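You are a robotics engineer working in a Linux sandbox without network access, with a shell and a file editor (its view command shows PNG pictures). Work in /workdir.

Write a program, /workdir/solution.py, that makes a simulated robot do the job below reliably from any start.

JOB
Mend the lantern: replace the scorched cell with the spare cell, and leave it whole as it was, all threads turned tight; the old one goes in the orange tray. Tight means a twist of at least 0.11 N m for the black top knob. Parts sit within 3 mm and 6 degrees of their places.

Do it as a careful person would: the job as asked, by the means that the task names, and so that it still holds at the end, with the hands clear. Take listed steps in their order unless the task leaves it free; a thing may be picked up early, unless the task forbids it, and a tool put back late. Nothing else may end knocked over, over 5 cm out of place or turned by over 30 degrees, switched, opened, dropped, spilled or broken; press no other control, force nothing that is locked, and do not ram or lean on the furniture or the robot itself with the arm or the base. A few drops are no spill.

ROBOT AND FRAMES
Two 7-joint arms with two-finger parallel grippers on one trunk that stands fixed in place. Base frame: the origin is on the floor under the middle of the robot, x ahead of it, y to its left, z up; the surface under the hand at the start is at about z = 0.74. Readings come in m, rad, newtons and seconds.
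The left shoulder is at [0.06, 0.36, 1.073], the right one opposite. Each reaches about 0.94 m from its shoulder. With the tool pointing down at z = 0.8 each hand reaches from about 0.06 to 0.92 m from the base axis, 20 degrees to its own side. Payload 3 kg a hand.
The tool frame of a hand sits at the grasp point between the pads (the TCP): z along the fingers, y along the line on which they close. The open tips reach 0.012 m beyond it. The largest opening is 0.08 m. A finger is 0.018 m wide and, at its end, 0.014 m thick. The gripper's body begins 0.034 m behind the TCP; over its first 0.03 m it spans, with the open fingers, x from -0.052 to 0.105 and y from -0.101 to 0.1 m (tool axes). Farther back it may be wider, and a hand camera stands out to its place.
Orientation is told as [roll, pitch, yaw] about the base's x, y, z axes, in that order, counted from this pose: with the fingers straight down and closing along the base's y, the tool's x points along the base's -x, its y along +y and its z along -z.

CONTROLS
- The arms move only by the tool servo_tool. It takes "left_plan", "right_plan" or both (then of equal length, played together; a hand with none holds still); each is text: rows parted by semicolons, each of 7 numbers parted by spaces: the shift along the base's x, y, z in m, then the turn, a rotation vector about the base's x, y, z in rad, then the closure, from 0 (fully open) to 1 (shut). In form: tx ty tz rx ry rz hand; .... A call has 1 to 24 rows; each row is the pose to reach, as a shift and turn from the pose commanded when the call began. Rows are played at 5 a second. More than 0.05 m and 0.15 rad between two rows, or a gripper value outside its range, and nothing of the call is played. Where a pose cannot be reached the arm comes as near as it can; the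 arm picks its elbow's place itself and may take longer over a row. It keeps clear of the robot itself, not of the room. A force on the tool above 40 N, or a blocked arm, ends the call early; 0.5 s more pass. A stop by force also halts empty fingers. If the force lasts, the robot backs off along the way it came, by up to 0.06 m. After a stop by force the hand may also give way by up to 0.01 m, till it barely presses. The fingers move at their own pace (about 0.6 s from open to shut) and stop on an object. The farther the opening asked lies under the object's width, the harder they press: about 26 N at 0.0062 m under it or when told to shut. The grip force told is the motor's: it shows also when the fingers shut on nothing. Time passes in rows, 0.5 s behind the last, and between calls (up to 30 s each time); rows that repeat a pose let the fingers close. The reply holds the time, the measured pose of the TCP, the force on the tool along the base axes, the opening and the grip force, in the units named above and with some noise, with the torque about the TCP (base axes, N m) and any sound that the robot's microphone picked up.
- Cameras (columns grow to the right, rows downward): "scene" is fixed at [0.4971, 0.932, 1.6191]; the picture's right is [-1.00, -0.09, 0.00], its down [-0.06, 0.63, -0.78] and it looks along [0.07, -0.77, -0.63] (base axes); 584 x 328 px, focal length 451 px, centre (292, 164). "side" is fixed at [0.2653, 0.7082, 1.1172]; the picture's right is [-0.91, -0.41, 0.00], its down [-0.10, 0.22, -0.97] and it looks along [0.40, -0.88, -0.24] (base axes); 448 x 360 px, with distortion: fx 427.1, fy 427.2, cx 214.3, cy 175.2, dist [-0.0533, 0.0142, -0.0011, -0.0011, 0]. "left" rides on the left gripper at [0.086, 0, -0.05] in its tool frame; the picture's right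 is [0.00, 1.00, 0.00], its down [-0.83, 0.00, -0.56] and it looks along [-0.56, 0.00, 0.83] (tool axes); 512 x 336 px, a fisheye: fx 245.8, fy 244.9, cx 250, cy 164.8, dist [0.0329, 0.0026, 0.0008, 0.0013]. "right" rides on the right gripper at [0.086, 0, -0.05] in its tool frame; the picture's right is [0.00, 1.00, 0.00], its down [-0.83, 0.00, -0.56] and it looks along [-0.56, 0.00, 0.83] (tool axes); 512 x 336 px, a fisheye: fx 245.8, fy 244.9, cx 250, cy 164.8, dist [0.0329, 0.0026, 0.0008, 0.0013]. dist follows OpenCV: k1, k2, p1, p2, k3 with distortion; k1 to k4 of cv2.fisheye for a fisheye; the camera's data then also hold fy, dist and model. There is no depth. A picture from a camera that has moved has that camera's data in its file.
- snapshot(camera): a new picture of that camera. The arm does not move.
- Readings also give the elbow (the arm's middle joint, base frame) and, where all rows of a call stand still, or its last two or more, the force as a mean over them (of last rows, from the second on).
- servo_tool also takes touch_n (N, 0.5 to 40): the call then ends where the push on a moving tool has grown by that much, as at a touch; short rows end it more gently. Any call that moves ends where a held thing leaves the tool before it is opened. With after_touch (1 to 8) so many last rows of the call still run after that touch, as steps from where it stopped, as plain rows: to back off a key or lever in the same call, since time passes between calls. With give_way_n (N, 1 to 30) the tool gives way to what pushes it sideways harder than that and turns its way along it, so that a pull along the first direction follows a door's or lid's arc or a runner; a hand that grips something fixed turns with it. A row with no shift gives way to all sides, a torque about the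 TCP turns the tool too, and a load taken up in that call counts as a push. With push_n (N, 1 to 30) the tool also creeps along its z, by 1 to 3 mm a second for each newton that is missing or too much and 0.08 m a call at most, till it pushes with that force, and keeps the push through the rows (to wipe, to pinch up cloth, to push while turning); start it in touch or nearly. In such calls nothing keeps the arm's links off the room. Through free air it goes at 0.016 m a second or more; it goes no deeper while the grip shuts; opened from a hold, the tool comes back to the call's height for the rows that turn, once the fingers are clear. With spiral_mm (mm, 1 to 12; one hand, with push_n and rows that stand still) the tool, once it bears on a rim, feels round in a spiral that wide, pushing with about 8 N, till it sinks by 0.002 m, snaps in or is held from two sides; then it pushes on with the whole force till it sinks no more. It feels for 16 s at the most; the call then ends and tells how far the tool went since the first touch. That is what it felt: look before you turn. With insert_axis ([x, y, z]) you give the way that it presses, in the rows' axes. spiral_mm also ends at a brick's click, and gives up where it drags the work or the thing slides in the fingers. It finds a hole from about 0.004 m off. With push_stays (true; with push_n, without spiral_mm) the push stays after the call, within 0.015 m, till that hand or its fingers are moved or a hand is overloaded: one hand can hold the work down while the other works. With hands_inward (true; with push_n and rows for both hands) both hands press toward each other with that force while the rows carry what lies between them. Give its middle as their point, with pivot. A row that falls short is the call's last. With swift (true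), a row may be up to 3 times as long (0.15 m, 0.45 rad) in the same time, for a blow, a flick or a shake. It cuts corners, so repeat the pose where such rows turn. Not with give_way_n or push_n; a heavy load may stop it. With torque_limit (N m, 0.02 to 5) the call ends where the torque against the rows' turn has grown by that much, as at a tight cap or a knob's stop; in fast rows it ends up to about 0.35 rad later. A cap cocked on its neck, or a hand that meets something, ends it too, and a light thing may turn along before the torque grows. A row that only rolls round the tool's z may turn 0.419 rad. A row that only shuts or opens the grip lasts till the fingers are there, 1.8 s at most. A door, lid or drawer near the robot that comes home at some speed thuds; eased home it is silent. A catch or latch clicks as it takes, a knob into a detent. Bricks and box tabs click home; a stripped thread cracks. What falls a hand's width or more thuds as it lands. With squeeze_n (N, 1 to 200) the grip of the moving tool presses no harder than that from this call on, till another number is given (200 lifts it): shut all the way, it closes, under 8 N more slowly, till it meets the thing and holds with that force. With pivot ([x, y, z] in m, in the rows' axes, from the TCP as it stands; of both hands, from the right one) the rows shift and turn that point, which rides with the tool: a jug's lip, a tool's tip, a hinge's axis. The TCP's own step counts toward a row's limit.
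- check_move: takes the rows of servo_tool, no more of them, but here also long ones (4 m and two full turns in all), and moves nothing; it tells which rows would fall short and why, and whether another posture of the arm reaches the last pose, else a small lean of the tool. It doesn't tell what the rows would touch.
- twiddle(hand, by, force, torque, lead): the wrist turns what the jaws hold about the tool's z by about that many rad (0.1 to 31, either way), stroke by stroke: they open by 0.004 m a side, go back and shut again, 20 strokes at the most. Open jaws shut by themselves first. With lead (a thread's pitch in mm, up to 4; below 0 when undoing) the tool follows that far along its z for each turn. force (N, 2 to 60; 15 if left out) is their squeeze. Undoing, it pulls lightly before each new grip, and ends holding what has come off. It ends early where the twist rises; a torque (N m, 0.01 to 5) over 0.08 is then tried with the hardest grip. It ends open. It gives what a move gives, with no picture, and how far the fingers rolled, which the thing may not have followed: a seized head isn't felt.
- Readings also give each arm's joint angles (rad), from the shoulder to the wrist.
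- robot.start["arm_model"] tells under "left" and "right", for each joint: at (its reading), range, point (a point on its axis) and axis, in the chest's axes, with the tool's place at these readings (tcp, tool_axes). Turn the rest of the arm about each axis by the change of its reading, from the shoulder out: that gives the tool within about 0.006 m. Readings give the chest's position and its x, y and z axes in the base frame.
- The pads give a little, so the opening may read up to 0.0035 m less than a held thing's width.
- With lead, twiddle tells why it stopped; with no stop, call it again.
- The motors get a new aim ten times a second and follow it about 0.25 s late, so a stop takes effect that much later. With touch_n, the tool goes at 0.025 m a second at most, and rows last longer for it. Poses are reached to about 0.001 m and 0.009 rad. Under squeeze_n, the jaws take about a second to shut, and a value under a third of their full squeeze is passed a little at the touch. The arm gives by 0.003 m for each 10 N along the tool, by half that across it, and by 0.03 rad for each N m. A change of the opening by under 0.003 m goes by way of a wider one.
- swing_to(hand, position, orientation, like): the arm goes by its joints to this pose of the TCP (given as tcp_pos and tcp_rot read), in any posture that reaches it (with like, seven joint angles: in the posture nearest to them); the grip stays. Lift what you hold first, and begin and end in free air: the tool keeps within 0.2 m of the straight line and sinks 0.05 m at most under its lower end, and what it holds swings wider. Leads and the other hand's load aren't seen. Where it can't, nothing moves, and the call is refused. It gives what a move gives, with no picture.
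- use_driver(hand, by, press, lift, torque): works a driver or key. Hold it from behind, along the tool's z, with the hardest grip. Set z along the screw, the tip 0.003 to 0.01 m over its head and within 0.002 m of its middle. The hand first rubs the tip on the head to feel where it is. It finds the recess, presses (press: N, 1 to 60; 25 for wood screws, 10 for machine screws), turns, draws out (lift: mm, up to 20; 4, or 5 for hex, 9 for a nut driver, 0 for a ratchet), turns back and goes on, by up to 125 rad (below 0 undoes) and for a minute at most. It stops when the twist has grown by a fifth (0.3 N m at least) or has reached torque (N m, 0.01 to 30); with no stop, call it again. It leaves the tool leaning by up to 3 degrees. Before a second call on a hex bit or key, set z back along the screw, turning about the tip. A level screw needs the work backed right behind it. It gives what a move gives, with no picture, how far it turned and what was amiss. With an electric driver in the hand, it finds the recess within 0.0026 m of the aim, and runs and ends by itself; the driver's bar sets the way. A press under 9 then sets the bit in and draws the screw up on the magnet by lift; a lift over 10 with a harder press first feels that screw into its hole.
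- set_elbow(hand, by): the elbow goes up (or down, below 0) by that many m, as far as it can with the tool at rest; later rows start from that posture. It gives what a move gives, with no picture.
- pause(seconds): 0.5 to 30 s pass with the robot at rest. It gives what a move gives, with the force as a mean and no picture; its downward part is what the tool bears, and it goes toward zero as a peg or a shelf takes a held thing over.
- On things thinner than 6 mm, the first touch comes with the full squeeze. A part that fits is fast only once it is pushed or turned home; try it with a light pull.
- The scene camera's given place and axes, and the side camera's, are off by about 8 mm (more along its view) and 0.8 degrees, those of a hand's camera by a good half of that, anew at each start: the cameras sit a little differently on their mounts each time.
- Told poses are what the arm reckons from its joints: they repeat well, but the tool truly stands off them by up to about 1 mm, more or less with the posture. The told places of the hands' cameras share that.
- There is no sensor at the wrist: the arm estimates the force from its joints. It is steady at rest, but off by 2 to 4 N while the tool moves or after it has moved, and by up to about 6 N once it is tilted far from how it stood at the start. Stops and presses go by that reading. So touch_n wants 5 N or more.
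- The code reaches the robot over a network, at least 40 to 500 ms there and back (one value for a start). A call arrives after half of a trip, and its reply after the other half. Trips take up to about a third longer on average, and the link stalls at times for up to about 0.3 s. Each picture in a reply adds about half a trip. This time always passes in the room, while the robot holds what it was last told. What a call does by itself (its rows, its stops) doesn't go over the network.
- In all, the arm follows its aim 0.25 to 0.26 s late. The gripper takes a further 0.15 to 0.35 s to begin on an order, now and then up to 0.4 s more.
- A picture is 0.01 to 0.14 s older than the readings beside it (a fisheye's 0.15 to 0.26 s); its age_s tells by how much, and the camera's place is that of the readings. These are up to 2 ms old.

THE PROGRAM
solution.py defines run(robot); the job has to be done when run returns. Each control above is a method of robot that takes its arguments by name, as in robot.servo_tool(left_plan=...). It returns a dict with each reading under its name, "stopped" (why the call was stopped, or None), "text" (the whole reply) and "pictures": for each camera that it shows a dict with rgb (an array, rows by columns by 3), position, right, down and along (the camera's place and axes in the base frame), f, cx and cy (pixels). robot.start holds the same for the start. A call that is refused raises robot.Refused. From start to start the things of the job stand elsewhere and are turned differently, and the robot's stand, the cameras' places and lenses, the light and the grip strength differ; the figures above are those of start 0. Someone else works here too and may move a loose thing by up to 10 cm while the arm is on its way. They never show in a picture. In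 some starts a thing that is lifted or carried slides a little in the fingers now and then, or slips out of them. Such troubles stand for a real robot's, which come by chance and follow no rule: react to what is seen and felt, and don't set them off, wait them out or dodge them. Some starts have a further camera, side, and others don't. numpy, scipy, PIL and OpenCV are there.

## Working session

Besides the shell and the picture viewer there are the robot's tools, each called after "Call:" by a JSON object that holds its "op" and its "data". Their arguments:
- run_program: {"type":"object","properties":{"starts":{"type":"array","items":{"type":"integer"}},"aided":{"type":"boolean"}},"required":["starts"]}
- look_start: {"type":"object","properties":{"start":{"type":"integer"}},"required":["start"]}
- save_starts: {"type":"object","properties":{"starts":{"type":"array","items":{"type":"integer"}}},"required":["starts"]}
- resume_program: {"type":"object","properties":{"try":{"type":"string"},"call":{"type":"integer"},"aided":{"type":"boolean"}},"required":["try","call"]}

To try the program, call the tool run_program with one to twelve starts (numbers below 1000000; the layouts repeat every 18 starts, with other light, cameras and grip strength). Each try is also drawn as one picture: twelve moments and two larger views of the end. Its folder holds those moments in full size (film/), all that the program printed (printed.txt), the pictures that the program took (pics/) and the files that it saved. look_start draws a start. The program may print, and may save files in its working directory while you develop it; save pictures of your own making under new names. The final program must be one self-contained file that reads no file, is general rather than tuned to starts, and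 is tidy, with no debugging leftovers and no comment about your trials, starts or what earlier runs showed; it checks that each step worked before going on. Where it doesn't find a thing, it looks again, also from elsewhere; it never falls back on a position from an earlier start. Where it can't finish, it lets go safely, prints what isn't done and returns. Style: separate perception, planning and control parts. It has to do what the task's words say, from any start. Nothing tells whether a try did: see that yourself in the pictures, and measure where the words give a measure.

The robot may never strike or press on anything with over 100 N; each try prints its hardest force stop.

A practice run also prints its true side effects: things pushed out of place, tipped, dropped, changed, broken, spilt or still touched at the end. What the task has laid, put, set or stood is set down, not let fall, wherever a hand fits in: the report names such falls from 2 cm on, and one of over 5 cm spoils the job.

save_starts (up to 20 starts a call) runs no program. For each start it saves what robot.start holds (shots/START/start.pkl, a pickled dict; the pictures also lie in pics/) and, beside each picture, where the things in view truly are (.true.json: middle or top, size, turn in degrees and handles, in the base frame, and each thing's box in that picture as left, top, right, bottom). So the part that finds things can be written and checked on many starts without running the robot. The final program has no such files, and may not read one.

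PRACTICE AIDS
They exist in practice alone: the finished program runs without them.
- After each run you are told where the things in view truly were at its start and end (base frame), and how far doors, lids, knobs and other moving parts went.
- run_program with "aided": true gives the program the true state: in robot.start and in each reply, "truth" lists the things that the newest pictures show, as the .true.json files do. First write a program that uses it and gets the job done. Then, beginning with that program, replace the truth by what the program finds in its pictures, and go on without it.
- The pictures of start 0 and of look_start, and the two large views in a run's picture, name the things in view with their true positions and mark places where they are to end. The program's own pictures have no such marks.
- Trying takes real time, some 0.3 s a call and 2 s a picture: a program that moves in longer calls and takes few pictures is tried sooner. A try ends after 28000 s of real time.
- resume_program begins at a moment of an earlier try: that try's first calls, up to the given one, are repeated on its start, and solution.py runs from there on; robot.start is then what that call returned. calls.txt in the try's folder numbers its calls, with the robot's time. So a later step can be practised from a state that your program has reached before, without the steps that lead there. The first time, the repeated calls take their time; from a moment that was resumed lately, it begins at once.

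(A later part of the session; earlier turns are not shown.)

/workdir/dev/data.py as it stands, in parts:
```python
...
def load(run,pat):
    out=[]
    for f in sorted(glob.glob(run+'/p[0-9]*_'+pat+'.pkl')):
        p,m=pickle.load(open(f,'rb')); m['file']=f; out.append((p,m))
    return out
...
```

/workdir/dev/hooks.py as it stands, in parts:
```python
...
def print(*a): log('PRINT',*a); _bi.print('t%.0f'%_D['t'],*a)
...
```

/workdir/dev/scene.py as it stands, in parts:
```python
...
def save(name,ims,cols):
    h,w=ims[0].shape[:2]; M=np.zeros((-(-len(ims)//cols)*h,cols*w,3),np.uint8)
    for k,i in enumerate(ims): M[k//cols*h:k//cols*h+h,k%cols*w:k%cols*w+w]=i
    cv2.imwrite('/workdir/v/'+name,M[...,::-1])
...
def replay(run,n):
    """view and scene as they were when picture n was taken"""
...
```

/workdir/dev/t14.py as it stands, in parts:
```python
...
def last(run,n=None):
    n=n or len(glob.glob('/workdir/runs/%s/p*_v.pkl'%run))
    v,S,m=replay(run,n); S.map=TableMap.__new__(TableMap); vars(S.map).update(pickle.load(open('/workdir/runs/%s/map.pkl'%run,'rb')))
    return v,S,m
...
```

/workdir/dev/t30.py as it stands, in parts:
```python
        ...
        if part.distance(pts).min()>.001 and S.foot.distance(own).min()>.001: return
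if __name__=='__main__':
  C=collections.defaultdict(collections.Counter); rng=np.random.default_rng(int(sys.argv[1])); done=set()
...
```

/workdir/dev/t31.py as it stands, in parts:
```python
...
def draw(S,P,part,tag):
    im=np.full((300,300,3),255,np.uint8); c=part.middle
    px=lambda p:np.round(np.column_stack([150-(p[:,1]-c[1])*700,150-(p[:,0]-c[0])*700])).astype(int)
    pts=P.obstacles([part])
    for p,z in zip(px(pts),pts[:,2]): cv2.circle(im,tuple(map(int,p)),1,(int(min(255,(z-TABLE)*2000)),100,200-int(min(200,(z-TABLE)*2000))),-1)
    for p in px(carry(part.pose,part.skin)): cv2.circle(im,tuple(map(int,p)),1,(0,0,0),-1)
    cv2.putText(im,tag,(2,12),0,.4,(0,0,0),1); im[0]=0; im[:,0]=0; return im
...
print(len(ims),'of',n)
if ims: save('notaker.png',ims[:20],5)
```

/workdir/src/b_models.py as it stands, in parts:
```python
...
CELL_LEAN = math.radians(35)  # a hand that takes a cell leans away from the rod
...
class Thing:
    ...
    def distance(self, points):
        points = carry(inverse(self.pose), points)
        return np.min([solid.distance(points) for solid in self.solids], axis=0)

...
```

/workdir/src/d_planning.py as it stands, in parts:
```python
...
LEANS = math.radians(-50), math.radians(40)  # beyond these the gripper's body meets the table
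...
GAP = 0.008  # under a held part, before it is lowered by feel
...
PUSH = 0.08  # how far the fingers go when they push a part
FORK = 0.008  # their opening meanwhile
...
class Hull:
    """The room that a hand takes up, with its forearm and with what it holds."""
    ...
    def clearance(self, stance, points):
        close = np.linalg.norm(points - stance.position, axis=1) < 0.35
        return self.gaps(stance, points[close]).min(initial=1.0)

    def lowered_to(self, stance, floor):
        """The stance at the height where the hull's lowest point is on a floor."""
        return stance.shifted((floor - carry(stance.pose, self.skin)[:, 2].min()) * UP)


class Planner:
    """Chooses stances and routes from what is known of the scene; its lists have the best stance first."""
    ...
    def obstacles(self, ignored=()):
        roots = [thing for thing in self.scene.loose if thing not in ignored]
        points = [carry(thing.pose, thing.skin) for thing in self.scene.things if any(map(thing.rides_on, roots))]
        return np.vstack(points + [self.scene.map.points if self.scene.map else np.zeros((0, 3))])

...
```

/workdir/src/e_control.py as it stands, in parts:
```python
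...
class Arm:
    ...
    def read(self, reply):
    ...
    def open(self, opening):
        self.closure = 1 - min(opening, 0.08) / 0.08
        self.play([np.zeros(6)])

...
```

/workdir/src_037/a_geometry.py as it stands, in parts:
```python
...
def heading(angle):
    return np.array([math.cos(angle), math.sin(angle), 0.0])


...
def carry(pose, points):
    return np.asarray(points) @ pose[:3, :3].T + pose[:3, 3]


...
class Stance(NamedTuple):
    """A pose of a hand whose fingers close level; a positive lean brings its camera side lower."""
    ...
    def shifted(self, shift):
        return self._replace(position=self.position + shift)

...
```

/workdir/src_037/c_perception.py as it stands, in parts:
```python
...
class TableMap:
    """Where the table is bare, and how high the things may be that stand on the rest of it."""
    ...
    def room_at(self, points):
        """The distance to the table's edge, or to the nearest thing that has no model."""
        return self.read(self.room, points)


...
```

Call:
{"op": "run_program", "data": {"starts": [0,2,5,7,10,12,14,15], "aided": true}}

```text
start 0: the program ran to its end; ended at 243 s after 199 calls; force stops 0; side effects: none; picture: runs/040_start0/film.png
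truly, at the start (base frame, m): green lantern foot middle [0.567, -0.096, 0.806], turned -142.0 degrees; spare cell middle [0.67, 0.0, 0.772], turned -13.0 degrees; lantern hood middle [0.546, -0.113, 0.809], turned -142.0 degrees; black top knob middle [0.546, -0.113, 0.874], turned -142.0 degrees; scrap top [0.83, 0.174, 0.744], turned -90.0 degrees; spare cell stand middle [0.73, -0.276, 0.752], turned -90.0 degrees; orange tray middle [0.83, 0.174, 0.754], turned -90.0 degrees
truly, at the end (base frame, m): green lantern foot middle [0.566, -0.098, 0.806], turned -142.0 degrees; spare cell middle [0.67, 0.0, 0.772], turned -13.0 degrees; lantern hood middle [0.545, -0.114, 0.809], turned -142.0 degrees; black top knob middle [0.486, 0.025, 0.75], turned 87.0 degrees; scrap top [0.83, 0.174, 0.744], turned -90.0 degrees; orange tray middle [0.83, 0.174, 0.754], turned -90.0 degrees
t223 Trouble: the knob has slipped out of the fingers.
                                     ~~~~~^^^^^^
  File "solution.py", line 2124, in <lambda>
    _wrap(Mender,'search',False,lambda m:_errors())
                                         ~~~~~~~^^
  File "solution.py", line 2106, in _errors
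    else: out.append('%s%s%s%s'%(k,'*' if t.parent is not None and t.parent.name=='hand' else '',((t.middle-c)*1e3).round(1),' tilt%.0f/%s'%(math.degrees(math.acos(min(1,t.axis[2]))),a.get('tilt')) if a.get('tilt',0)>2 or t.axis[2]<.999 else ''))
                                                                                                                                                          ~~~~~~~~~^^^^^^^^^^^^^^^^^^
ValueError: math domain error

start 2: the program ran to its end; ended at 1581 s after 1085 calls; force stops 0; side effects: none; picture: runs/040_start2/film.png
truly, at the start (base frame, m): green lantern foot middle [0.72, -0.119, 0.806], turned -125.0 degrees; spare cell middle [0.794, -0.264, 0.772], turned -63.0 degrees; lantern hood middle [0.706, -0.14, 0.809], turned -125.0 degrees; black top knob middle [0.706, -0.14, 0.874], turned -125.0 degrees; scrap top [0.83, 0.174, 0.744], turned -90.0 degrees; orange tray middle [0.83, 0.174, 0.754], turned -90.0 degrees; spare cell stand middle [0.798, -0.304, 0.752], turned -108.0 degrees
truly, at the end (base frame, m): green lantern foot middle [0.72, -0.12, 0.806], turned -126.0 degrees; spare cell middle [0.691, -0.131, 0.786], turned 165.0 degrees; lantern hood middle [0.705, -0.14, 0.809], turned -125.0 degrees; black top knob middle [0.705, -0.141, 0.874], turned -156.0 degrees; scorched cell middle [0.836, 0.171, 0.753], turned 77.0 degrees; scrap top [0.83, 0.174, 0.744], turned -90.0 degrees
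t224 Trouble: the knob has slipped out of the fingers.
t326 Trouble: the lamp deck has slipped out of the fingers.
t512 Trouble: the spare cell has slipped out of the fingers.
t802 Trouble: the lamp deck has slipped out of the fingers.
t1150 Trouble: the knob has slipped out of the fingers.
t1517 The knob is tight: it took about 0.19 N m.
t1580 The lantern is mended.

start 5: the program ran to its end; ended at 880 s after 553 calls; force stops 0; side effects: none; picture: runs/040_start5/film.png
truly, at the start (base frame, m): green lantern foot middle [0.724, -0.094, 0.806], turned -141.0 degrees; spare cell middle [0.748, -0.474, 0.772], turned 117.0 degrees; lantern hood middle [0.704, -0.11, 0.809], turned -141.0 degrees; black top knob middle [0.704, -0.11, 0.874], turned -141.0 degrees; scrap top [0.83, 0.074, 0.744], turned -90.0 degrees; orange tray middle [0.83, 0.074, 0.754], turned -90.0 degrees; spare cell stand middle [0.73, -0.376, 0.752], turned -90.0 degrees; lantern leaflet middle [0.938, -0.276, 0.873], turned -95.0 degrees
truly, at the end (base frame, m): green lantern foot middle [0.724, -0.094, 0.806], turned -141.0 degrees; purple cell middle [0.697, -0.126, 0.786], turned -141.0 degrees; purple cell middle [0.72, -0.108, 0.786], turned -141.0 degrees; spare cell middle [0.693, -0.097, 0.786], turned 33.0 degrees; white lamp deck middle [0.736, 0.006, 0.757], turned -123.0 degrees; lantern hood middle [0.52, 0.08, 0.795], turned -119.0 degrees; black top knob middle [0.558, -0.117, 0.75], turned -2.0 degrees; scorched cell middle [0.834, 0.076, 0.753], turned 99.0 degrees; scrap top [0.83, 0.074, 0.744], turned -90.0 degrees; copper link middle [0.505, 0.65, 0.745], turned -90.0 degrees; black terminal lug middle [0.58, 0.654, 0.76],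 turned -90.0 degrees
t236 Trouble: the knob has slipped out of the fingers.
t349 Trouble: the lamp deck has slipped out of the fingers.
t487 Trouble: the spare cell has slipped out of the fingers.
t546 Trouble: the right arm has no way there.
t773 Trouble: no hand can get at the lamp deck.
t787 Trouble: no hand can get at the lamp deck.
t801 Trouble: no hand can get at the lamp deck.
t815 Trouble: no hand can get at the lamp deck.
t829 Trouble: no hand can get at the lamp deck.
t843 Trouble: no hand can get at the lamp deck.
t857 Trouble: no hand can get at the lamp deck.
t871 Trouble: no hand can get at the lamp deck.
t880 Not done: put the lamp deck back; put the hood back; screw the knob tight; leave the lantern as it stood; check the work.

start 7: the program ran to its end; ended at 1734 s after 985 calls; force stops 0; side effects: none; picture: runs/040_start7/film.png
truly, at the start (base frame, m): green lantern foot middle [0.761, -0.098, 0.806], turned -104.0 degrees; spare cell middle [0.757, -0.262, 0.772], turned 178.0 degrees; lantern hood middle [0.755, -0.123, 0.809], turned -104.0 degrees; black top knob middle [0.755, -0.123, 0.874], turned -104.0 degrees; scrap top [0.83, 0.074, 0.744], turned -90.0 degrees; orange tray middle [0.83, 0.074, 0.754], turned -90.0 degrees; spare cell stand middle [0.73, -0.376, 0.752], turned -90.0 degrees
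truly, at the end (base frame, m): green lantern foot middle [0.763, -0.098, 0.806], turned -109.0 degrees; spare cell middle [0.738, -0.117, 0.786], turned 112.0 degrees; lantern hood middle [0.754, -0.124, 0.809], turned -109.0 degrees; black top knob middle [0.754, -0.123, 0.874], turned -155.0 degrees; scorched cell middle [0.833, 0.073, 0.753], turned 100.0 degrees; scrap top [0.83, 0.074, 0.744], turned -90.0 degrees; copper link middle [0.505, 0.65, 0.745], turned -90.0 degrees; black terminal lug middle [0.58, 0.654, 0.76], turned -90.0 degrees
t276 Trouble: the knob has slipped out of the fingers.
t399 Trouble: the lamp deck has slipped out of the fingers.
t542 Trouble: the spare cell has slipped out of the fingers.
t709 Trouble: the spare cell has slipped out of the fingers.
t982 Trouble: the lamp deck has slipped out of the fingers.
t1285 Trouble: the knob has slipped out of the fingers.
t1646 The knob is tight: it took about 0.14 N m.
t1733 The lantern is mended.

start 10: the program ran to its end; ended at 1528 s after 887 calls; force stops 0; side effects: none; picture: runs/040_start10/film.png
truly, at the start (base frame, m): green lantern foot middle [0.675, -0.201, 0.806], turned -101.0 degrees; spare cell middle [0.762, -0.278, 0.772], turned -125.0 degrees; lantern hood middle [0.669, -0.226, 0.809], turned -101.0 degrees; black top knob middle [0.669, -0.226, 0.874], turned -101.0 degrees; scrap top [0.83, -0.026, 0.744], turned -90.0 degrees
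truly, at the end (base frame, m): green lantern foot middle [0.674, -0.202, 0.806], turned -102.0 degrees; spare cell middle [0.651, -0.224, 0.786], turned -53.0 degrees; lantern hood middle [0.668, -0.228, 0.809], turned -102.0 degrees; black top knob middle [0.668, -0.228, 0.874], turned -2.0 degrees; scorched cell middle [0.84, -0.016, 0.753], turned 74.0 degrees; scrap top [0.83, -0.026, 0.744], turned -90.0 degrees; copper link middle [0.505, 0.55, 0.745], turned -90.0 degrees; black terminal lug middle [0.58, 0.554, 0.76], turned -90.0 degrees; copper link middle [0.505, 0.66, 0.745], turned -90.0 degrees; red terminal lug middle [0.58, 0.651, 0.76], turned -90.0 degrees
t262 Trouble: the knob has slipped out of the fingers.
t385 Trouble: the lamp deck has slipped out of the fingers.
t552 Trouble: the spare cell has slipped out of the fingers.
t633 Trouble: the lamp deck has slipped out of the fingers.
t692 Trouble: the knob has slipped out of the fingers.
t1439 The knob is tight: it took about 0.29 N m.
t1528 The lantern is mended.

start 12: the program ran to its end; ended at 1575 s after 1033 calls; force stops 0; side effects: none; picture: runs/040_start12/film.png
truly, at the start (base frame, m): green lantern foot middle [0.636, -0.143, 0.806], turned -68.0 degrees; spare cell middle [0.781, -0.258, 0.772], turned -94.0 degrees; lantern hood middle [0.646, -0.167, 0.809], turned -68.0 degrees; black top knob middle [0.646, -0.167, 0.874], turned -68.0 degrees; scrap top [0.865, -0.095, 0.744], turned 179.0 degrees; spare cell stand middle [0.78, -0.376, 0.752], turned -90.0 degrees
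truly, at the end (base frame, m): green lantern foot middle [0.621, -0.149, 0.806], turned -65.0 degrees; spare cell middle [0.616, -0.179, 0.786], turned -85.0 degrees; lantern hood middle [0.632, -0.174, 0.809], turned -66.0 degrees; black top knob middle [0.632, -0.173, 0.874], turned -120.0 degrees; scorched cell middle [0.877, -0.107, 0.753], turned 68.0 degrees; scrap top [0.865, -0.095, 0.744], turned 179.0 degrees; copper link middle [0.555, 0.65, 0.745], turned -90.0 degrees
t227 Trouble: the knob has slipped out of the fingers.
t333 Trouble: the lamp deck has slipped out of the fingers.
t392 Trouble: the scorched cell has slipped out of the fingers.
t501 Trouble: the spare cell has slipped out of the fingers.
t659 Trouble: the spare cell has slipped out of the fingers.
t838 Trouble: the lamp deck has slipped out of the fingers.
t1142 Trouble: the knob has slipped out of the fingers.
t1511 The knob is tight: it took about 0.26 N m.
t1575 The lantern is mended.

start 14: the program ran to its end; ended at 2932 s after 1759 calls; force stops 0; side effects: none; picture: runs/040_start14/film.png
truly, at the start (base frame, m): green lantern foot middle [0.658, -0.155, 0.806], turned -27.0 degrees; spare cell middle [0.554, -0.297, 0.772], turned -169.0 degrees; lantern hood middle [0.681, -0.166, 0.809], turned -27.0 degrees; black top knob middle [0.681, -0.166, 0.874], turned -27.0 degrees; scrap top [0.83, 0.074, 0.744], turned -90.0 degrees; orange tray middle [0.83, 0.074, 0.754], turned -90.0 degrees; spare cell stand middle [0.73, -0.376, 0.752], turned -90.0 degrees
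truly, at the end (base frame, m): green lantern foot middle [0.659, -0.159, 0.806], turned -23.0 degrees; spare cell middle [0.677, -0.184, 0.786], turned 159.0 degrees; lantern hood middle [0.683, -0.169, 0.809], turned -23.0 degrees; black top knob middle [0.67, -0.101, 0.753], turned 116.0 degrees; scorched cell middle [0.844, 0.073, 0.753], turned 97.0 degrees; scrap top [0.83, 0.074, 0.744], turned -90.0 degrees; copper link middle [0.505, 0.65, 0.745], turned -90.0 degrees; black terminal lug middle [0.58, 0.654, 0.76], turned -90.0 degrees
t246 Trouble: the knob has slipped out of the fingers.
t351 Trouble: the lamp deck has slipped out of the fingers.
t426 Trouble: something is in the way of the scorched cell.
t552 Trouble: the spare cell has slipped out of the fingers.
t785 Trouble: the spare cell has slipped out of the fingers.
t847 Trouble: the spare cell has slipped out of the fingers.
t1105 Trouble: the lamp deck has slipped out of the fingers.
t1244 Trouble: the lamp deck has slipped out of the fingers.
t1508 Trouble: the knob has slipped out of the fingers.
t1830 Trouble: things are not where they were seen.
t2011 Trouble: things are not where they were seen.
t2194 Trouble: things are not where they were seen.
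t2378 Trouble: things are not where they were seen.
t2559 Trouble: things are not where they were seen.
t2741 Trouble: things are not where they were seen.
t2922 Trouble: things are not where they were seen.
t2932 Not done: screw the knob tight; leave the lantern as it stood; check the work.

start 15: the program ran to its end; ended at 766 s after 519 calls; force stops 0; side effects: none; picture: runs/040_start15/film.png
truly, at the start (base frame, m): green lantern foot middle [0.618, -0.232, 0.806], turned -86.0 degrees; spare cell middle [0.651, -0.385, 0.772], turned 28.0 degrees; lantern hood middle [0.62, -0.258, 0.809], turned -86.0 degrees; black top knob middle [0.62, -0.258, 0.874], turned -86.0 degrees; scrap top [0.813, -0.246, 0.744], turned -83.0 degrees; spare cell stand middle [0.73, -0.426, 0.752], turned -90.0 degrees
truly, at the end (base frame, m): green lantern foot middle [0.619, -0.234, 0.806], turned -83.0 degrees; purple cell middle [0.633, -0.273, 0.786], turned -83.0 degrees; purple cell middle [0.629, -0.244, 0.786], turned -83.0 degrees; spare cell middle [0.606, -0.261, 0.786], turned -1.0 degrees; white lamp deck middle [0.581, -0.151, 0.757], turned -118.0 degrees; lantern hood middle [0.62, -0.02, 0.795], turned -61.0 degrees; black top knob middle [0.508, -0.196, 0.75], turned 139.0 degrees; scorched cell middle [0.814, -0.239, 0.753], turned 179.0 degrees; scrap top [0.813, -0.246, 0.744], turned -83.0 degrees; copper link middle [0.505, 0.6, 0.745], turned -90.0 degrees; black terminal lug middle [0.58, 0.604, 0.76], turned -90.0 degrees
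t231 Trouble: the knob has slipped out of the fingers.
t335 Trouble: the lamp deck has slipped out of the fingers.
t461 Trouble: the spare cell has slipped out of the fingers.
t675 Trouble: no hand can get at the lamp deck.
t687 Trouble: no hand can get at the lamp deck.
t699 Trouble: no hand can get at the lamp deck.
t711 Trouble: no hand can get at the lamp deck.
t722 Trouble: no hand can get at the lamp deck.
t734 Trouble: no hand can get at the lamp deck.
t745 Trouble: no hand can get at the lamp deck.
t758 Trouble: no hand can get at the lamp deck.
t766 Not done: put the lamp deck back; put the hood back; screw the knob tight; leave the lantern as it stood; check the work.
```

```bash
cd /workdir; sed -i 's/math.acos(min(1,t.axis\[2\]))/math.acos(np.clip(t.axis[2],-1,1))/' dev/hooks.py; for s in 5 15; do echo == $s; grep -n -A14 "DROP lamp" runs/040_start$s/log.txt | cut -c1-200; grep -A22 "put_in lamp deck" runs/040_start$s/log.txt | head -24 | cut -c1-200; done
```

```text
== 5
143:t344 c234  DROP lamp deck S(0.6482 -0.0230 0.8418 y193 l-45)
144-t349 c238 PRINT Trouble: the lamp deck has slipped out of the fingers.
145-t350 c239 take_off lamp deck
146-t350 c239  search lamp deck
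147-t362 c246     look p051 right S(0.6151 -0.0433 0.9510 y30 l-9)
148-t367 c250     look p052 right S(0.6649 -0.0866 0.9437 y104 l-0)
149-t376 c256     look p053 right S(0.6021 0.0224 0.9441 y-45 l-0)
150-t376 c256  search lamp deck -> None knob[-0.2 -0.4 -0.1] tilt180/180 hood[-0.2 -0.2 -0.4] deck[-0.4 -0.3 0.8] tilt118/116 spare[-1. -0.9 0.5] tray[2. -2.] foot[-1.2 -0.6] y-0/-141 cpu4.8
151-t376 c256 identify
152-t385 c260    look p054 right S(0.6666 -0.1251 0.9518 y21 l-8)
153-t385 c260 dispose
154-t385 c260  pick scorched cell
155-t392 c264   approach [1: S(0.6903 -0.0954 0.8050 y-51 l35)] 0.9050 -> S(0.6903 -0.0954 0.8050 y-51 l35) S(0.6900 -0.0954 0.9185 y-51 l17) cpu0.0
156-t392 c265     look p055 right S(0.6900 -0.0954 0.9185 y-51 l17)
157-t392 c265   check scorched cell -> True knob[-0.2 -0.4 -0.1] tilt180/180 hood[-0.5 0.7 -0.4] deck[-1.1 0.9 0.8] tilt118/116 spare[-1. -0.9 0.5] tray[2. -2.] foot[-0.9 -0.1] y-0/-141 cpu0.3
t758 c484 put_in lamp deck
t758 c484  insert lamp deck
t758 c484   clear_way lamp deck
t758 c484    search lamp deck
t768 c489       look p092 right S(0.7007 -0.0113 0.9518 y28 l-9)
t773 c493       look p093 right S(0.7496 -0.0560 0.9441 y103 l0)
t773 c493    search lamp deck -> None knob[-1.1 0.3 -0.1] tilt180/180 hood[1.1 -1.2 -0.2] deck[-0.8 -0.7 0.8] tilt118/116 old[0.6 1.1 -4.9] tilt90/90 tray[2. 1.] foot[-1. -0.4] y-0/-141 cpu0.9
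t773 c493 PRINT Trouble: no hand can get at the lamp deck.
t773 c493 put_in lamp deck
t773 c493  insert lamp deck
t773 c493   clear_way lamp deck
t773 c493    search lamp deck
t782 c497       look p094 right S(0.7016 -0.0131 0.9521 y29 l-9)
t787 c501       look p095 right S(0.7498 -0.0577 0.9438 y103 l-0)
t787 c501    search lamp deck -> None knob[-0.9 0.4 -0.1] tilt180/180 hood[1.4 -1.1 -0.2] deck[-0.6 -0.8 0.8] tilt118/116 old[0.6 2. -4.9] tilt90/90 tray[2. 2.] foot[-0.9 -0.3] y-0/-141 cpu0.9
t787 c501 PRINT Trouble: no hand can get at the lamp deck.
t787 c501 put_in lamp deck
t787 c501  insert lamp deck
t787 c501   clear_way lamp deck
t787 c501    search lamp deck
t795 c505       look p096 right S(0.7018 -0.0136 0.9524 y29 l-9)
t801 c509       look p097 right S(0.7501 -0.0585 0.9444 y103 l0)
t801 c509    search lamp deck -> None knob[-1.  0.2 -0.1] tilt180/180 hood[1.2 -1.4 -0.2] deck[-0.8 -0.9 0.8] tilt118/116 old[0.4 0.9 -4.9] tilt90/90 tray[2. 1.] foot[-1. -0.5] y-0/-141 cpu1.0
t801 c509 PRINT Trouble: no hand can get at the lamp deck.
== 15
143:t330 c242  DROP lamp deck S(0.5273 -0.1649 0.8167 y126 l-55)
144-t335 c246 PRINT Trouble: the lamp deck has slipped out of the fingers.
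145-t336 c247 take_off lamp deck
146-t336 c247  search lamp deck
147-t344 c253     look p051 right S(0.4913 -0.1791 0.9515 y23 l-8)
148-t349 c257     look p052 right S(0.5355 -0.2295 0.9446 y97 l0)
149-t358 c263     look p053 right S(0.4873 -0.1143 0.9440 y-52 l0)
150-t358 c263  search lamp deck -> None knob[-0.1 -0.5 -0.1] tilt180/180 hood[-0.2 -0.8 -0.3] deck[-0.3 -1.  0.8] tilt118/117 spare[-0.6 -0.5 0.5] tray[0. -2.] foot[-0.2 -0.2] y0/-83 cpu3.9
151-t358 c263 identify
152-t366 c267    look p054 right S(0.5842 -0.2665 0.9518 y10 l-9)
153-t366 c267 dispose
154-t366 c267  pick scorched cell
155-t370 c270   approach [1: S(0.6030 -0.2624 0.8050 y7 l35)] 0.9050 -> S(0.6030 -0.2624 0.8050 y7 l35) S(0.6030 -0.2618 0.9184 y7 l17) cpu0.0
156-t370 c271     look p055 right S(0.6030 -0.2618 0.9184 y7 l17)
157-t370 c271   check scorched cell -> True knob[-0.1 -0.5 -0.1] tilt180/180 hood[0.4 -0. -0.2] deck[-0.4 -0.5 0.7] tilt118/117 spare[-0.5 0.6 0.4] tray[1. -1.] foot[0.7 0.6] y0/-83 cpu0.5
t663 c451 put_in lamp deck
t663 c451  insert lamp deck
t663 c451   clear_way lamp deck
t663 c451    search lamp deck
t670 c455       look p083 right S(0.5451 -0.1662 0.9518 y22 l-8)
t675 c459       look p084 right S(0.5877 -0.2171 0.9442 y96 l0)
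t675 c459    search lamp deck -> None knob[-0.  0.6 -0.1] tilt180/180 hood[0.1 -1.6 -0.3] deck[-0.1 -1.  0.7] tilt118/117 old[0.5 -3.3 -4.7] tilt90/90 tray[1. -1.] foot[0.5 0.4] y0/-83 cpu0.7
t675 c459 PRINT Trouble: no hand can get at the lamp deck.
t675 c459 put_in lamp deck
t675 c459  insert lamp deck
t675 c459   clear_way lamp deck
t675 c459    search lamp deck
t682 c463       look p085 right S(0.5449 -0.1659 0.9520 y22 l-9)
t687 c467       look p086 right S(0.5881 -0.2171 0.9449 y96 l-0)
t687 c467    search lamp deck -> None knob[0.  0.3 -0.1] tilt180/180 hood[-0.1 -1.4 -0.2] deck[-0. -1.2 0.7] tilt118/117 old[0.7 -3.4 -4.7] tilt90/90 tray[1. -1.] foot[0.7 0.2] y-0/-83 cpu0.6
t687 c467 PRINT Trouble: no hand can get at the lamp deck.
t687 c467 put_in lamp deck
t687 c467  insert lamp deck
t687 c467   clear_way lamp deck
t687 c467    search lamp deck
t694 c471       look p087 right S(0.5455 -0.1662 0.9516 y21 l-9)
t699 c475       look p088 right S(0.5887 -0.2167 0.9445 y96 l-0)
t699 c475    search lamp deck -> None knob[0.1 0.2 -0.1] tilt180/180 hood[0.2 -1.3 -0.2] deck[-0. -1.3 0.7] tilt118/117 old[0.2 -3.6 -4.8] tilt90/90 tray[1. -2.] foot[0.6 0.2] y0/-83 cpu0.6
t699 c475 PRINT Trouble: no hand can get at the lamp deck.
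```

```bash
cd /workdir; awk '/DROP knob/{n++} n>=2' runs/040_start14/log.txt | head -120 | cut -c1-200; grep -c "push " runs/040_start*/log.txt
```

```text
t1503 c913   DROP knob S(0.6412 -0.1050 0.8273 y160 l-43)
t1508 c917 PRINT Trouble: the knob has slipped out of the fingers.
t1509 c918 screw_on
t1509 c918  search knob
t1520 c925     look p153 right S(0.6063 -0.1203 0.9519 y24 l-9)
t1525 c929     look p154 right S(0.6499 -0.1689 0.9448 y98 l-0)
t1534 c935     look p155 right S(0.6011 -0.0543 0.9435 y-51 l0)
t1534 c935  search knob -> None knob[0.2 0.7 0. ] tilt90/90 old[1.4 1.1 -4. ] tilt90/90 tray[3. 0.] foot[0. 1.1] y0/-23 cpu3.9
t1534 c935  insert knob 0.0062
t1534 c935   FORCED PUSH
t1534 c935   push knob
t1544 c938    approach [3: S(0.5972 -0.1033 0.7582 y-60 l35)] 0.9050 -> S(0.5972 -0.1033 0.7582 y-60 l35) S(0.5973 -0.1033 0.9186 y-60 l17) cpu0.0
t1544 c939      look p156 right S(0.5973 -0.1033 0.9186 y-60 l17)
t1544 c939    check knob -> True knob[0.1 0.8 0. ] tilt90/90 old[1.4 1.1 -4. ] tilt90/90 tray[3. 0.] foot[0.1 1.1] y0/-23 cpu0.3
t1560 c944    creep [-0. -0. -1.] 0.1121 -> False S(0.5970 -0.1031 0.8081 y-60 l35) cpu0.0
t1560 c944    lower 0.8082 -> False S(0.5970 -0.1031 0.8081 y-60 l35) cpu0.0
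t1560 c945      look p157 right S(0.5970 -0.1031 0.8081 y-60 l35)
t1560 c945    check knob -> True knob[0.1 1.1 -0.2] tilt90/90 tray[3. 0.] foot[0.1 1.1] y0/-23 cpu0.2
t1566 c947    creep [-0. -0. -1.] 0.0499 -> False S(0.5969 -0.1034 0.7579 y-60 l35) cpu0.0
t1566 c947    lower 0.7579 -> False S(0.5969 -0.1034 0.7579 y-60 l35) cpu0.0
t1572 c952      ! stopped in row 5 (right hand): the force on the tool changed by as muc [] [0.6069, -0.1039, 0.7581] [-0.7, 0.0, 1.4]
t1572 c952    creep [ 0.99999361 -0.00357407  0.        ] 0.0800 -> True S(0.6069 -0.1039 0.7581 y-60 l35) cpu0.0
t1573 c953    creep [-0.99999361  0.00357407 -0.        ] 0.0080 -> False S(0.5990 -0.1031 0.7581 y-60 l35) cpu0.0
t1575 c954    search knob
t1583 c960       look p158 right S(0.5993 -0.1191 0.9514 y24 l-9)
t1588 c964       look p159 right S(0.6440 -0.1679 0.9439 y98 l0)
t1588 c964    search knob -> None knob[1.5 -1.8 2. ] tilt90/60 old[1.4 1.1 -4. ] tilt90/90 tray[3. 0.] foot[0.3 0.8] y0/-23 cpu0.6
t1588 c964   clear_way knob
t1588 c964    push knob
t1595 c967     approach [1: S(0.6045 -0.1058 0.7577 y90 l-50)] 0.9050 -> S(0.6045 -0.1058 0.7577 y90 l-50) S(0.6050 -0.1055 0.9196 y90 l-50) cpu0.0
t1595 c968       look p160 right S(0.6050 -0.1055 0.9196 y90 l-50)
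t1595 c968     check knob -> True knob[1.7 -0.7 2. ] tilt90/60 tray[3. 0.] foot[-0.  1.2] y0/-23 cpu0.3
t1610 c973     creep [-0. -0. -1.] 0.1120 -> False S(0.6051 -0.1042 0.8078 y90 l-50) cpu0.0
t1610 c973     lower 0.8077 -> False S(0.6051 -0.1042 0.8078 y90 l-50) cpu0.0
t1610 c974       look p161 right S(0.6051 -0.1042 0.8078 y90 l-50)
t1610 c974     check knob -> True knob[-1. -3.2 -3.1] tilt0/60 tray[3. 0.] foot[0.1 1.6] y0/-23 cpu1.5
t1621 c979     creep [-0. -0. -1.] 0.0502 -> False S(0.6040 -0.1054 0.7569 y90 l-50) cpu0.0
t1621 c979     lower 0.7577 -> False S(0.6040 -0.1054 0.7569 y90 l-50) cpu0.0
t1625 c981       ! stopped in row 12 (right hand): the force on the tool changed by as mu [] [0.6346, -0.1069, 0.7583] [-2.4, 2.0, -0.8]
t1625 c981     creep [ 0.99755878 -0.06983178  0.        ] 0.0800 -> True S(0.6346 -0.1069 0.7583 y90 l-50) cpu0.0
t1626 c982     creep [-0.99755878  0.06983178 -0.        ] 0.0080 -> False S(0.6273 -0.1063 0.7583 y90 l-50) cpu0.0
t1628 c983     search knob
t1634 c988        look p162 right S(0.6284 -0.1230 0.9519 y23 l-9)
t1640 c992        look p163 right S(0.6722 -0.1738 0.9437 y97 l-0)
t1649 c998        look p164 right S(0.6240 -0.0581 0.9437 y-52 l-0)
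t1649 c998     search knob -> None knob[-2.5 0.7 -3.2] tilt0/60 old[1.  1.3 -4. ] tilt90/90 tray[3. 0.] foot[0.1 1.2] y0/-23 cpu1.1
t1649 c998   pick knob
t1654 c1001    approach [3: S(0.6675 -0.1003 0.7572 y-82 l35)] 0.9050 -> S(0.6675 -0.1003 0.7572 y-82 l35) S(0.6675 -0.0999 0.9184 y-82 l17) cpu0.0
t1654 c1002      look p165 right S(0.6675 -0.0999 0.9184 y-82 l17)
t1654 c1002    check knob -> True knob[-1.4 0.8 -3.2] tilt0/60 old[1.  1.3 -4. ] tilt90/90 tray[3. 0.] foot[0.4 1.3] y0/-23 cpu0.4
t1668 c1007    creep [-0. -0. -1.] 0.1134 -> False S(0.6689 -0.1007 0.8068 y-82 l35) cpu0.0
t1668 c1007    lower 0.8072 -> False S(0.6689 -0.1007 0.8068 y-82 l35) cpu0.0
t1668 c1008      look p166 right S(0.6689 -0.1007 0.8068 y-82 l35)
t1668 c1008    search knob
t1680 c1015       look p167 right S(0.6332 -0.1153 0.9516 y23 l-9)
t1685 c1019       look p168 right S(0.6776 -0.1645 0.9446 y97 l0)
t1694 c1025       look p169 right S(0.6283 -0.0488 0.9439 y-51 l-0)
t1694 c1025    search knob -> None knob[-2.5 1.1 -3.2] tilt0/60 old[1.1 1.4 -4.1] tilt90/90 tray[3. 1.] foot[0.2 1.6] y0/-23 cpu1.2
t1694 c1025    check knob -> False knob[-2.5 1.1 -3.2] tilt0/60 old[1.1 1.4 -4.1] tilt90/90 tray[3. 1.] foot[0.2 1.6] y0/-23 cpu3.2
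t1699 c1028    approach [3: S(0.6675 -0.0999 0.7572 y-82 l35)] 0.9050 -> S(0.6675 -0.0999 0.7572 y-82 l35) S(0.6678 -0.0995 0.9184 y-82 l17) cpu0.0
t1699 c1029      look p170 right S(0.6678 -0.0995 0.9184 y-82 l17)
t1699 c1029    check knob -> True knob[-1.3 0.7 -3.2] tilt0/60 old[1.1 1.4 -4.1] tilt90/90 tray[3. 1.] foot[0.1 1.1] y0/-23 cpu0.3
t1714 c1034    creep [-0. -0. -1.] 0.1123 -> False S(0.6690 -0.1002 0.8070 y-82 l35) cpu0.0
t1714 c1034    lower 0.8072 -> False S(0.6690 -0.1002 0.8070 y-82 l35) cpu0.0
t1714 c1035      look p171 right S(0.6690 -0.1002 0.8070 y-82 l35)
t1714 c1035    search knob
t1725 c1042       look p172 right S(0.6333 -0.1158 0.9517 y23 l-9)
t1730 c1046       look p173 right S(0.6766 -0.1647 0.9436 y98 l0)
t1740 c1052       look p174 right S(0.6282 -0.0499 0.9438 y-51 l-0)
t1740 c1052    search knob -> None knob[-2.6 1. -3.2] tilt0/60 old[1.1 1.6 -4.1] tilt90/90 tray[3. 1.] foot[-0.  1.4] y0/-23 cpu1.2
t1740 c1052    check knob -> False knob[-2.6 1. -3.2] tilt0/60 old[1.1 1.6 -4.1] tilt90/90 tray[3. 1.] foot[-0.  1.4] y0/-23 cpu2.9
t1744 c1055    approach [3: S(0.6674 -0.1000 0.7572 y-82 l35)] 0.9050 -> S(0.6674 -0.1000 0.7572 y-82 l35) S(0.6672 -0.1004 0.9184 y-82 l17) cpu0.0
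t1744 c1056      look p175 right S(0.6672 -0.1004 0.9184 y-82 l17)
t1744 c1056    check knob -> True knob[-1.2 0.8 -3.2] tilt0/60 old[1.1 1.6 -4.1] tilt90/90 tray[3. 1.] foot[0.3 1.1] y0/-23 cpu0.4
t1758 c1061    creep [-0. -0. -1.] 0.1135 -> False S(0.6685 -0.1006 0.8066 y-82 l35) cpu0.0
t1758 c1061    lower 0.8072 -> False S(0.6685 -0.1006 0.8066 y-82 l35) cpu0.0
t1758 c1062      look p176 right S(0.6685 -0.1006 0.8066 y-82 l35)
t1758 c1062    search knob
t1770 c1069       look p177 right S(0.6333 -0.1154 0.9518 y23 l-9)
t1776 c1073       look p178 right S(0.6768 -0.1651 0.9448 y97 l0)
t1785 c1079       look p179 right S(0.6282 -0.0493 0.9438 y-51 l-0)
t1785 c1079    search knob -> None knob[-2.8 0.6 -3.2] tilt0/60 old[0.8 1.2 -4.1] tilt90/90 tray[2. 0.] foot[-0.1 1.1] y0/-23 cpu1.1
t1785 c1079    check knob -> False knob[-2.8 0.6 -3.2] tilt0/60 old[0.8 1.2 -4.1] tilt90/90 tray[2. 0.] foot[-0.1 1.1] y0/-23 cpu3.2
t1790 c1082    approach [3: S(0.6672 -0.1004 0.7572 y-82 l35)] 0.9050 -> S(0.6672 -0.1004 0.7572 y-82 l35) S(0.6673 -0.1005 0.9182 y-82 l17) cpu0.0
t1790 c1083      look p180 right S(0.6673 -0.1005 0.9182 y-82 l17)
t1790 c1083    check knob -> True knob[-1.3 0.8 -3.2] tilt0/60 old[0.8 1.2 -4.1] tilt90/90 tray[2. 0.] foot[0.3 1.4] y0/-23 cpu0.3
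t1804 c1088    creep [-0. -0. -1.] 0.1135 -> False S(0.6686 -0.1007 0.8069 y-82 l35) cpu0.0
t1804 c1088    lower 0.8072 -> False S(0.6686 -0.1007 0.8069 y-82 l35) cpu0.0
t1804 c1089      look p181 right S(0.6686 -0.1007 0.8069 y-82 l35)
t1804 c1089    search knob
t1815 c1096       look p182 right S(0.6333 -0.1150 0.9514 y23 l-8)
t1820 c1100       look p183 right S(0.6774 -0.1643 0.9435 y97 l-0)
t1830 c1106       look p184 right S(0.6283 -0.0497 0.9446 y-51 l-0)
t1830 c1106    search knob -> None knob[-2.6 0.9 -3.2] tilt0/60 old[0.9 1.6 -4.1] tilt90/90 tray[3. 1.] foot[0. 1.6] y0/-23 cpu1.1
t1830 c1106    check knob -> False knob[-2.6 0.9 -3.2] tilt0/60 old[0.9 1.6 -4.1] tilt90/90 tray[3. 1.] foot[0. 1.6] y0/-23 cpu2.7
t1830 c1106 PRINT Trouble: things are not where they were seen.
t1830 c1106 screw_on
t1830 c1106  insert knob 0.0062
t1830 c1106   pick knob
t1834 c1109    approach [3: S(0.6674 -0.1001 0.7572 y-82 l35)] 0.9050 -> S(0.6674 -0.1001 0.7572 y-82 l35) S(0.6675 -0.1003 0.9183 y-82 l17) cpu0.0
t1834 c1110      look p185 right S(0.6675 -0.1003 0.9183 y-82 l17)
t1834 c1110    check knob -> True knob[-1.3 1.4 -3.2] tilt0/60 old[0.9 1.6 -4.1] tilt90/90 tray[3. 1.] foot[0.1 1.7] y0/-23 cpu0.3
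t1849 c1115    creep [-0. -0. -1.] 0.1131 -> False S(0.6686 -0.1001 0.8071 y-82 l35) cpu0.0
t1849 c1115    lower 0.8072 -> False S(0.6686 -0.1001 0.8071 y-82 l35) cpu0.0
t1849 c1116      look p186 right S(0.6686 -0.1001 0.8071 y-82 l35)
t1849 c1116    search knob
t1860 c1123       look p187 right S(0.6332 -0.1147 0.9517 y23 l-9)
t1866 c1127       look p188 right S(0.6774 -0.1644 0.9441 y97 l-0)
t1875 c1133       look p189 right S(0.6280 -0.0499 0.9448 y-51 l0)
t1875 c1133    search knob -> None knob[-2.7 1.2 -3.2] tilt0/60 old[0.8 1.4 -4.1] tilt90/90 tray[2. 1.] foot[0. 1.7] y0/-23 cpu1.1
t1875 c1133    check knob -> False knob[-2.7 1.2 -3.2] tilt0/60 old[0.8 1.4 -4.1] tilt90/90 tray[2. 1.] foot[0. 1.7] y0/-23 cpu3.3
t1880 c1136    approach [3: S(0.6673 -0.0998 0.7572 y-82 l35)] 0.9050 -> S(0.6673 -0.0998 0.7572 y-82 l35) S(0.6667 -0.0992 0.9190 y-82 l17) cpu0.0
t1880 c1137      look p190 right S(0.6667 -0.0992 0.9190 y-82 l17)
t1880 c1137    check knob -> True knob[-1.6 0.9 -3.2] tilt0/60 old[0.8 1.4 -4.1] tilt90/90 tray[2. 1.] foot[0.2 1.4] y0/-23 cpu0.3
t1894 c1142    creep [-0. -0. -1.] 0.1128 -> False S(0.6687 -0.1004 0.8069 y-82 l35) cpu0.0
t1894 c1142    lower 0.8072 -> False S(0.6687 -0.1004 0.8069 y-82 l35) cpu0.0
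t1894 c1143      look p191 right S(0.6687 -0.1004 0.8069 y-82 l35)
t1894 c1143    search knob
t1906 c1150       look p192 right S(0.6332 -0.1148 0.9514 y23 l-9)
t1911 c1154       look p193 right S(0.6772 -0.1649 0.9447 y98 l-0)
runs/040_start0/log.txt:0
runs/040_start10/log.txt:1
runs/040_start12/log.txt:0
runs/040_start14/log.txt:4
runs/040_start15/log.txt:0
runs/040_start2/log.txt:0
runs/040_start5/log.txt:0
runs/040_start7/log.txt:0
```

```bash
cd /workdir/dev; cat > t32.py <<'EOF'
from t30 import *
exec(open('t31.py').read().split('ims=[]')[0])
def scene_of(run,n):
    v,S,m=replay(run,n); S.map=TableMap.__new__(TableMap); vars(S.map).update(pickle.load(open('/workdir/runs/%s/map.pkl'%run,'rb'))); return v,S,Planner(S)
def why(P,side,part):
    hull, points, own = Hull(side, FORK), P.obstacles([part]), carry(part.pose, part.skin); out={}
    for way in np.radians(np.arange(0, 360, 20)):
        C=out[round(math.degrees(way))]=collections.Counter()
        shifts = np.outer(np.linspace(0, PUSH, 5), heading(way))
        gaps, end = [part.distance(points - shift).min() for shift in shifts], part.middle + shifts[-1]
        if min(gaps) < min(gaps[0] - 0.002, GAP): C['path']+=1; continue
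        if P.scene.map.room_at(end) < 0.03: C['room']+=1; continue
        for turn, lean in itertools.product(np.radians(np.arange(0, 360, 30)), (LEANS[0], 0, CELL_LEAN)):
            st = hull.lowered_to(Stance(part.middle, way + turn, lean), own[:, 2].min() + 0.003)
            while hull.clearance(st, own) < 0.003: st = st.shifted(-0.004 * heading(way))
            C['runup' if (part.middle - st.position) @ heading(way)>=.06 else 'start' if hull.clearance(st,points)<=.002 else 'sweep' if any(hull.clearance(st.shifted(s),points)<=.002 for s in shifts) else 'reach']+=1
    return {k:dict(v) for k,v in out.items()}
if __name__=='__main__':
  ims=[]
  for run,n in(('040_start5',94),('040_start15',85)):
    v,S,P=scene_of(run,n); ims.append(cv2.resize(draw(S,P,S.deck,run),(600,600),interpolation=0)); print(why(P,'right',S.deck))
  save('notaker.png',ims,2)
EOF
OMP_NUM_THREADS=1 python t32.py
```

```text
{0: {'path': 1}, 20: {'path': 1}, 40: {'path': 1}, 60: {'path': 1}, 80: {'runup': 21, 'start': 15}, 100: {'runup': 19, 'start': 17}, 120: {'runup': 19, 'start': 17}, 140: {'runup': 19, 'start': 17}, 160: {'runup': 19, 'start': 17}, 180: {'runup': 19, 'start': 17}, 200: {'runup': 19, 'start': 17}, 220: {'runup': 19, 'start': 17}, 240: {'path': 1}, 260: {'path': 1}, 280: {'path': 1}, 300: {'path': 1}, 320: {'path': 1}, 340: {'path': 1}}
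{0: {'path': 1}, 20: {'path': 1}, 40: {'path': 1}, 60: {'runup': 19, 'start': 16, 'sweep': 1}, 80: {'path': 1}, 100: {'runup': 19, 'start': 17}, 120: {'runup': 21, 'start': 15}, 140: {'runup': 19, 'start': 17}, 160: {'runup': 19, 'start': 17}, 180: {'path': 1}, 200: {'path': 1}, 220: {'path': 1}, 240: {'path': 1}, 260: {'path': 1}, 280: {'path': 1}, 300: {'path': 1}, 320: {'path': 1}, 340: {'path': 1}}
```

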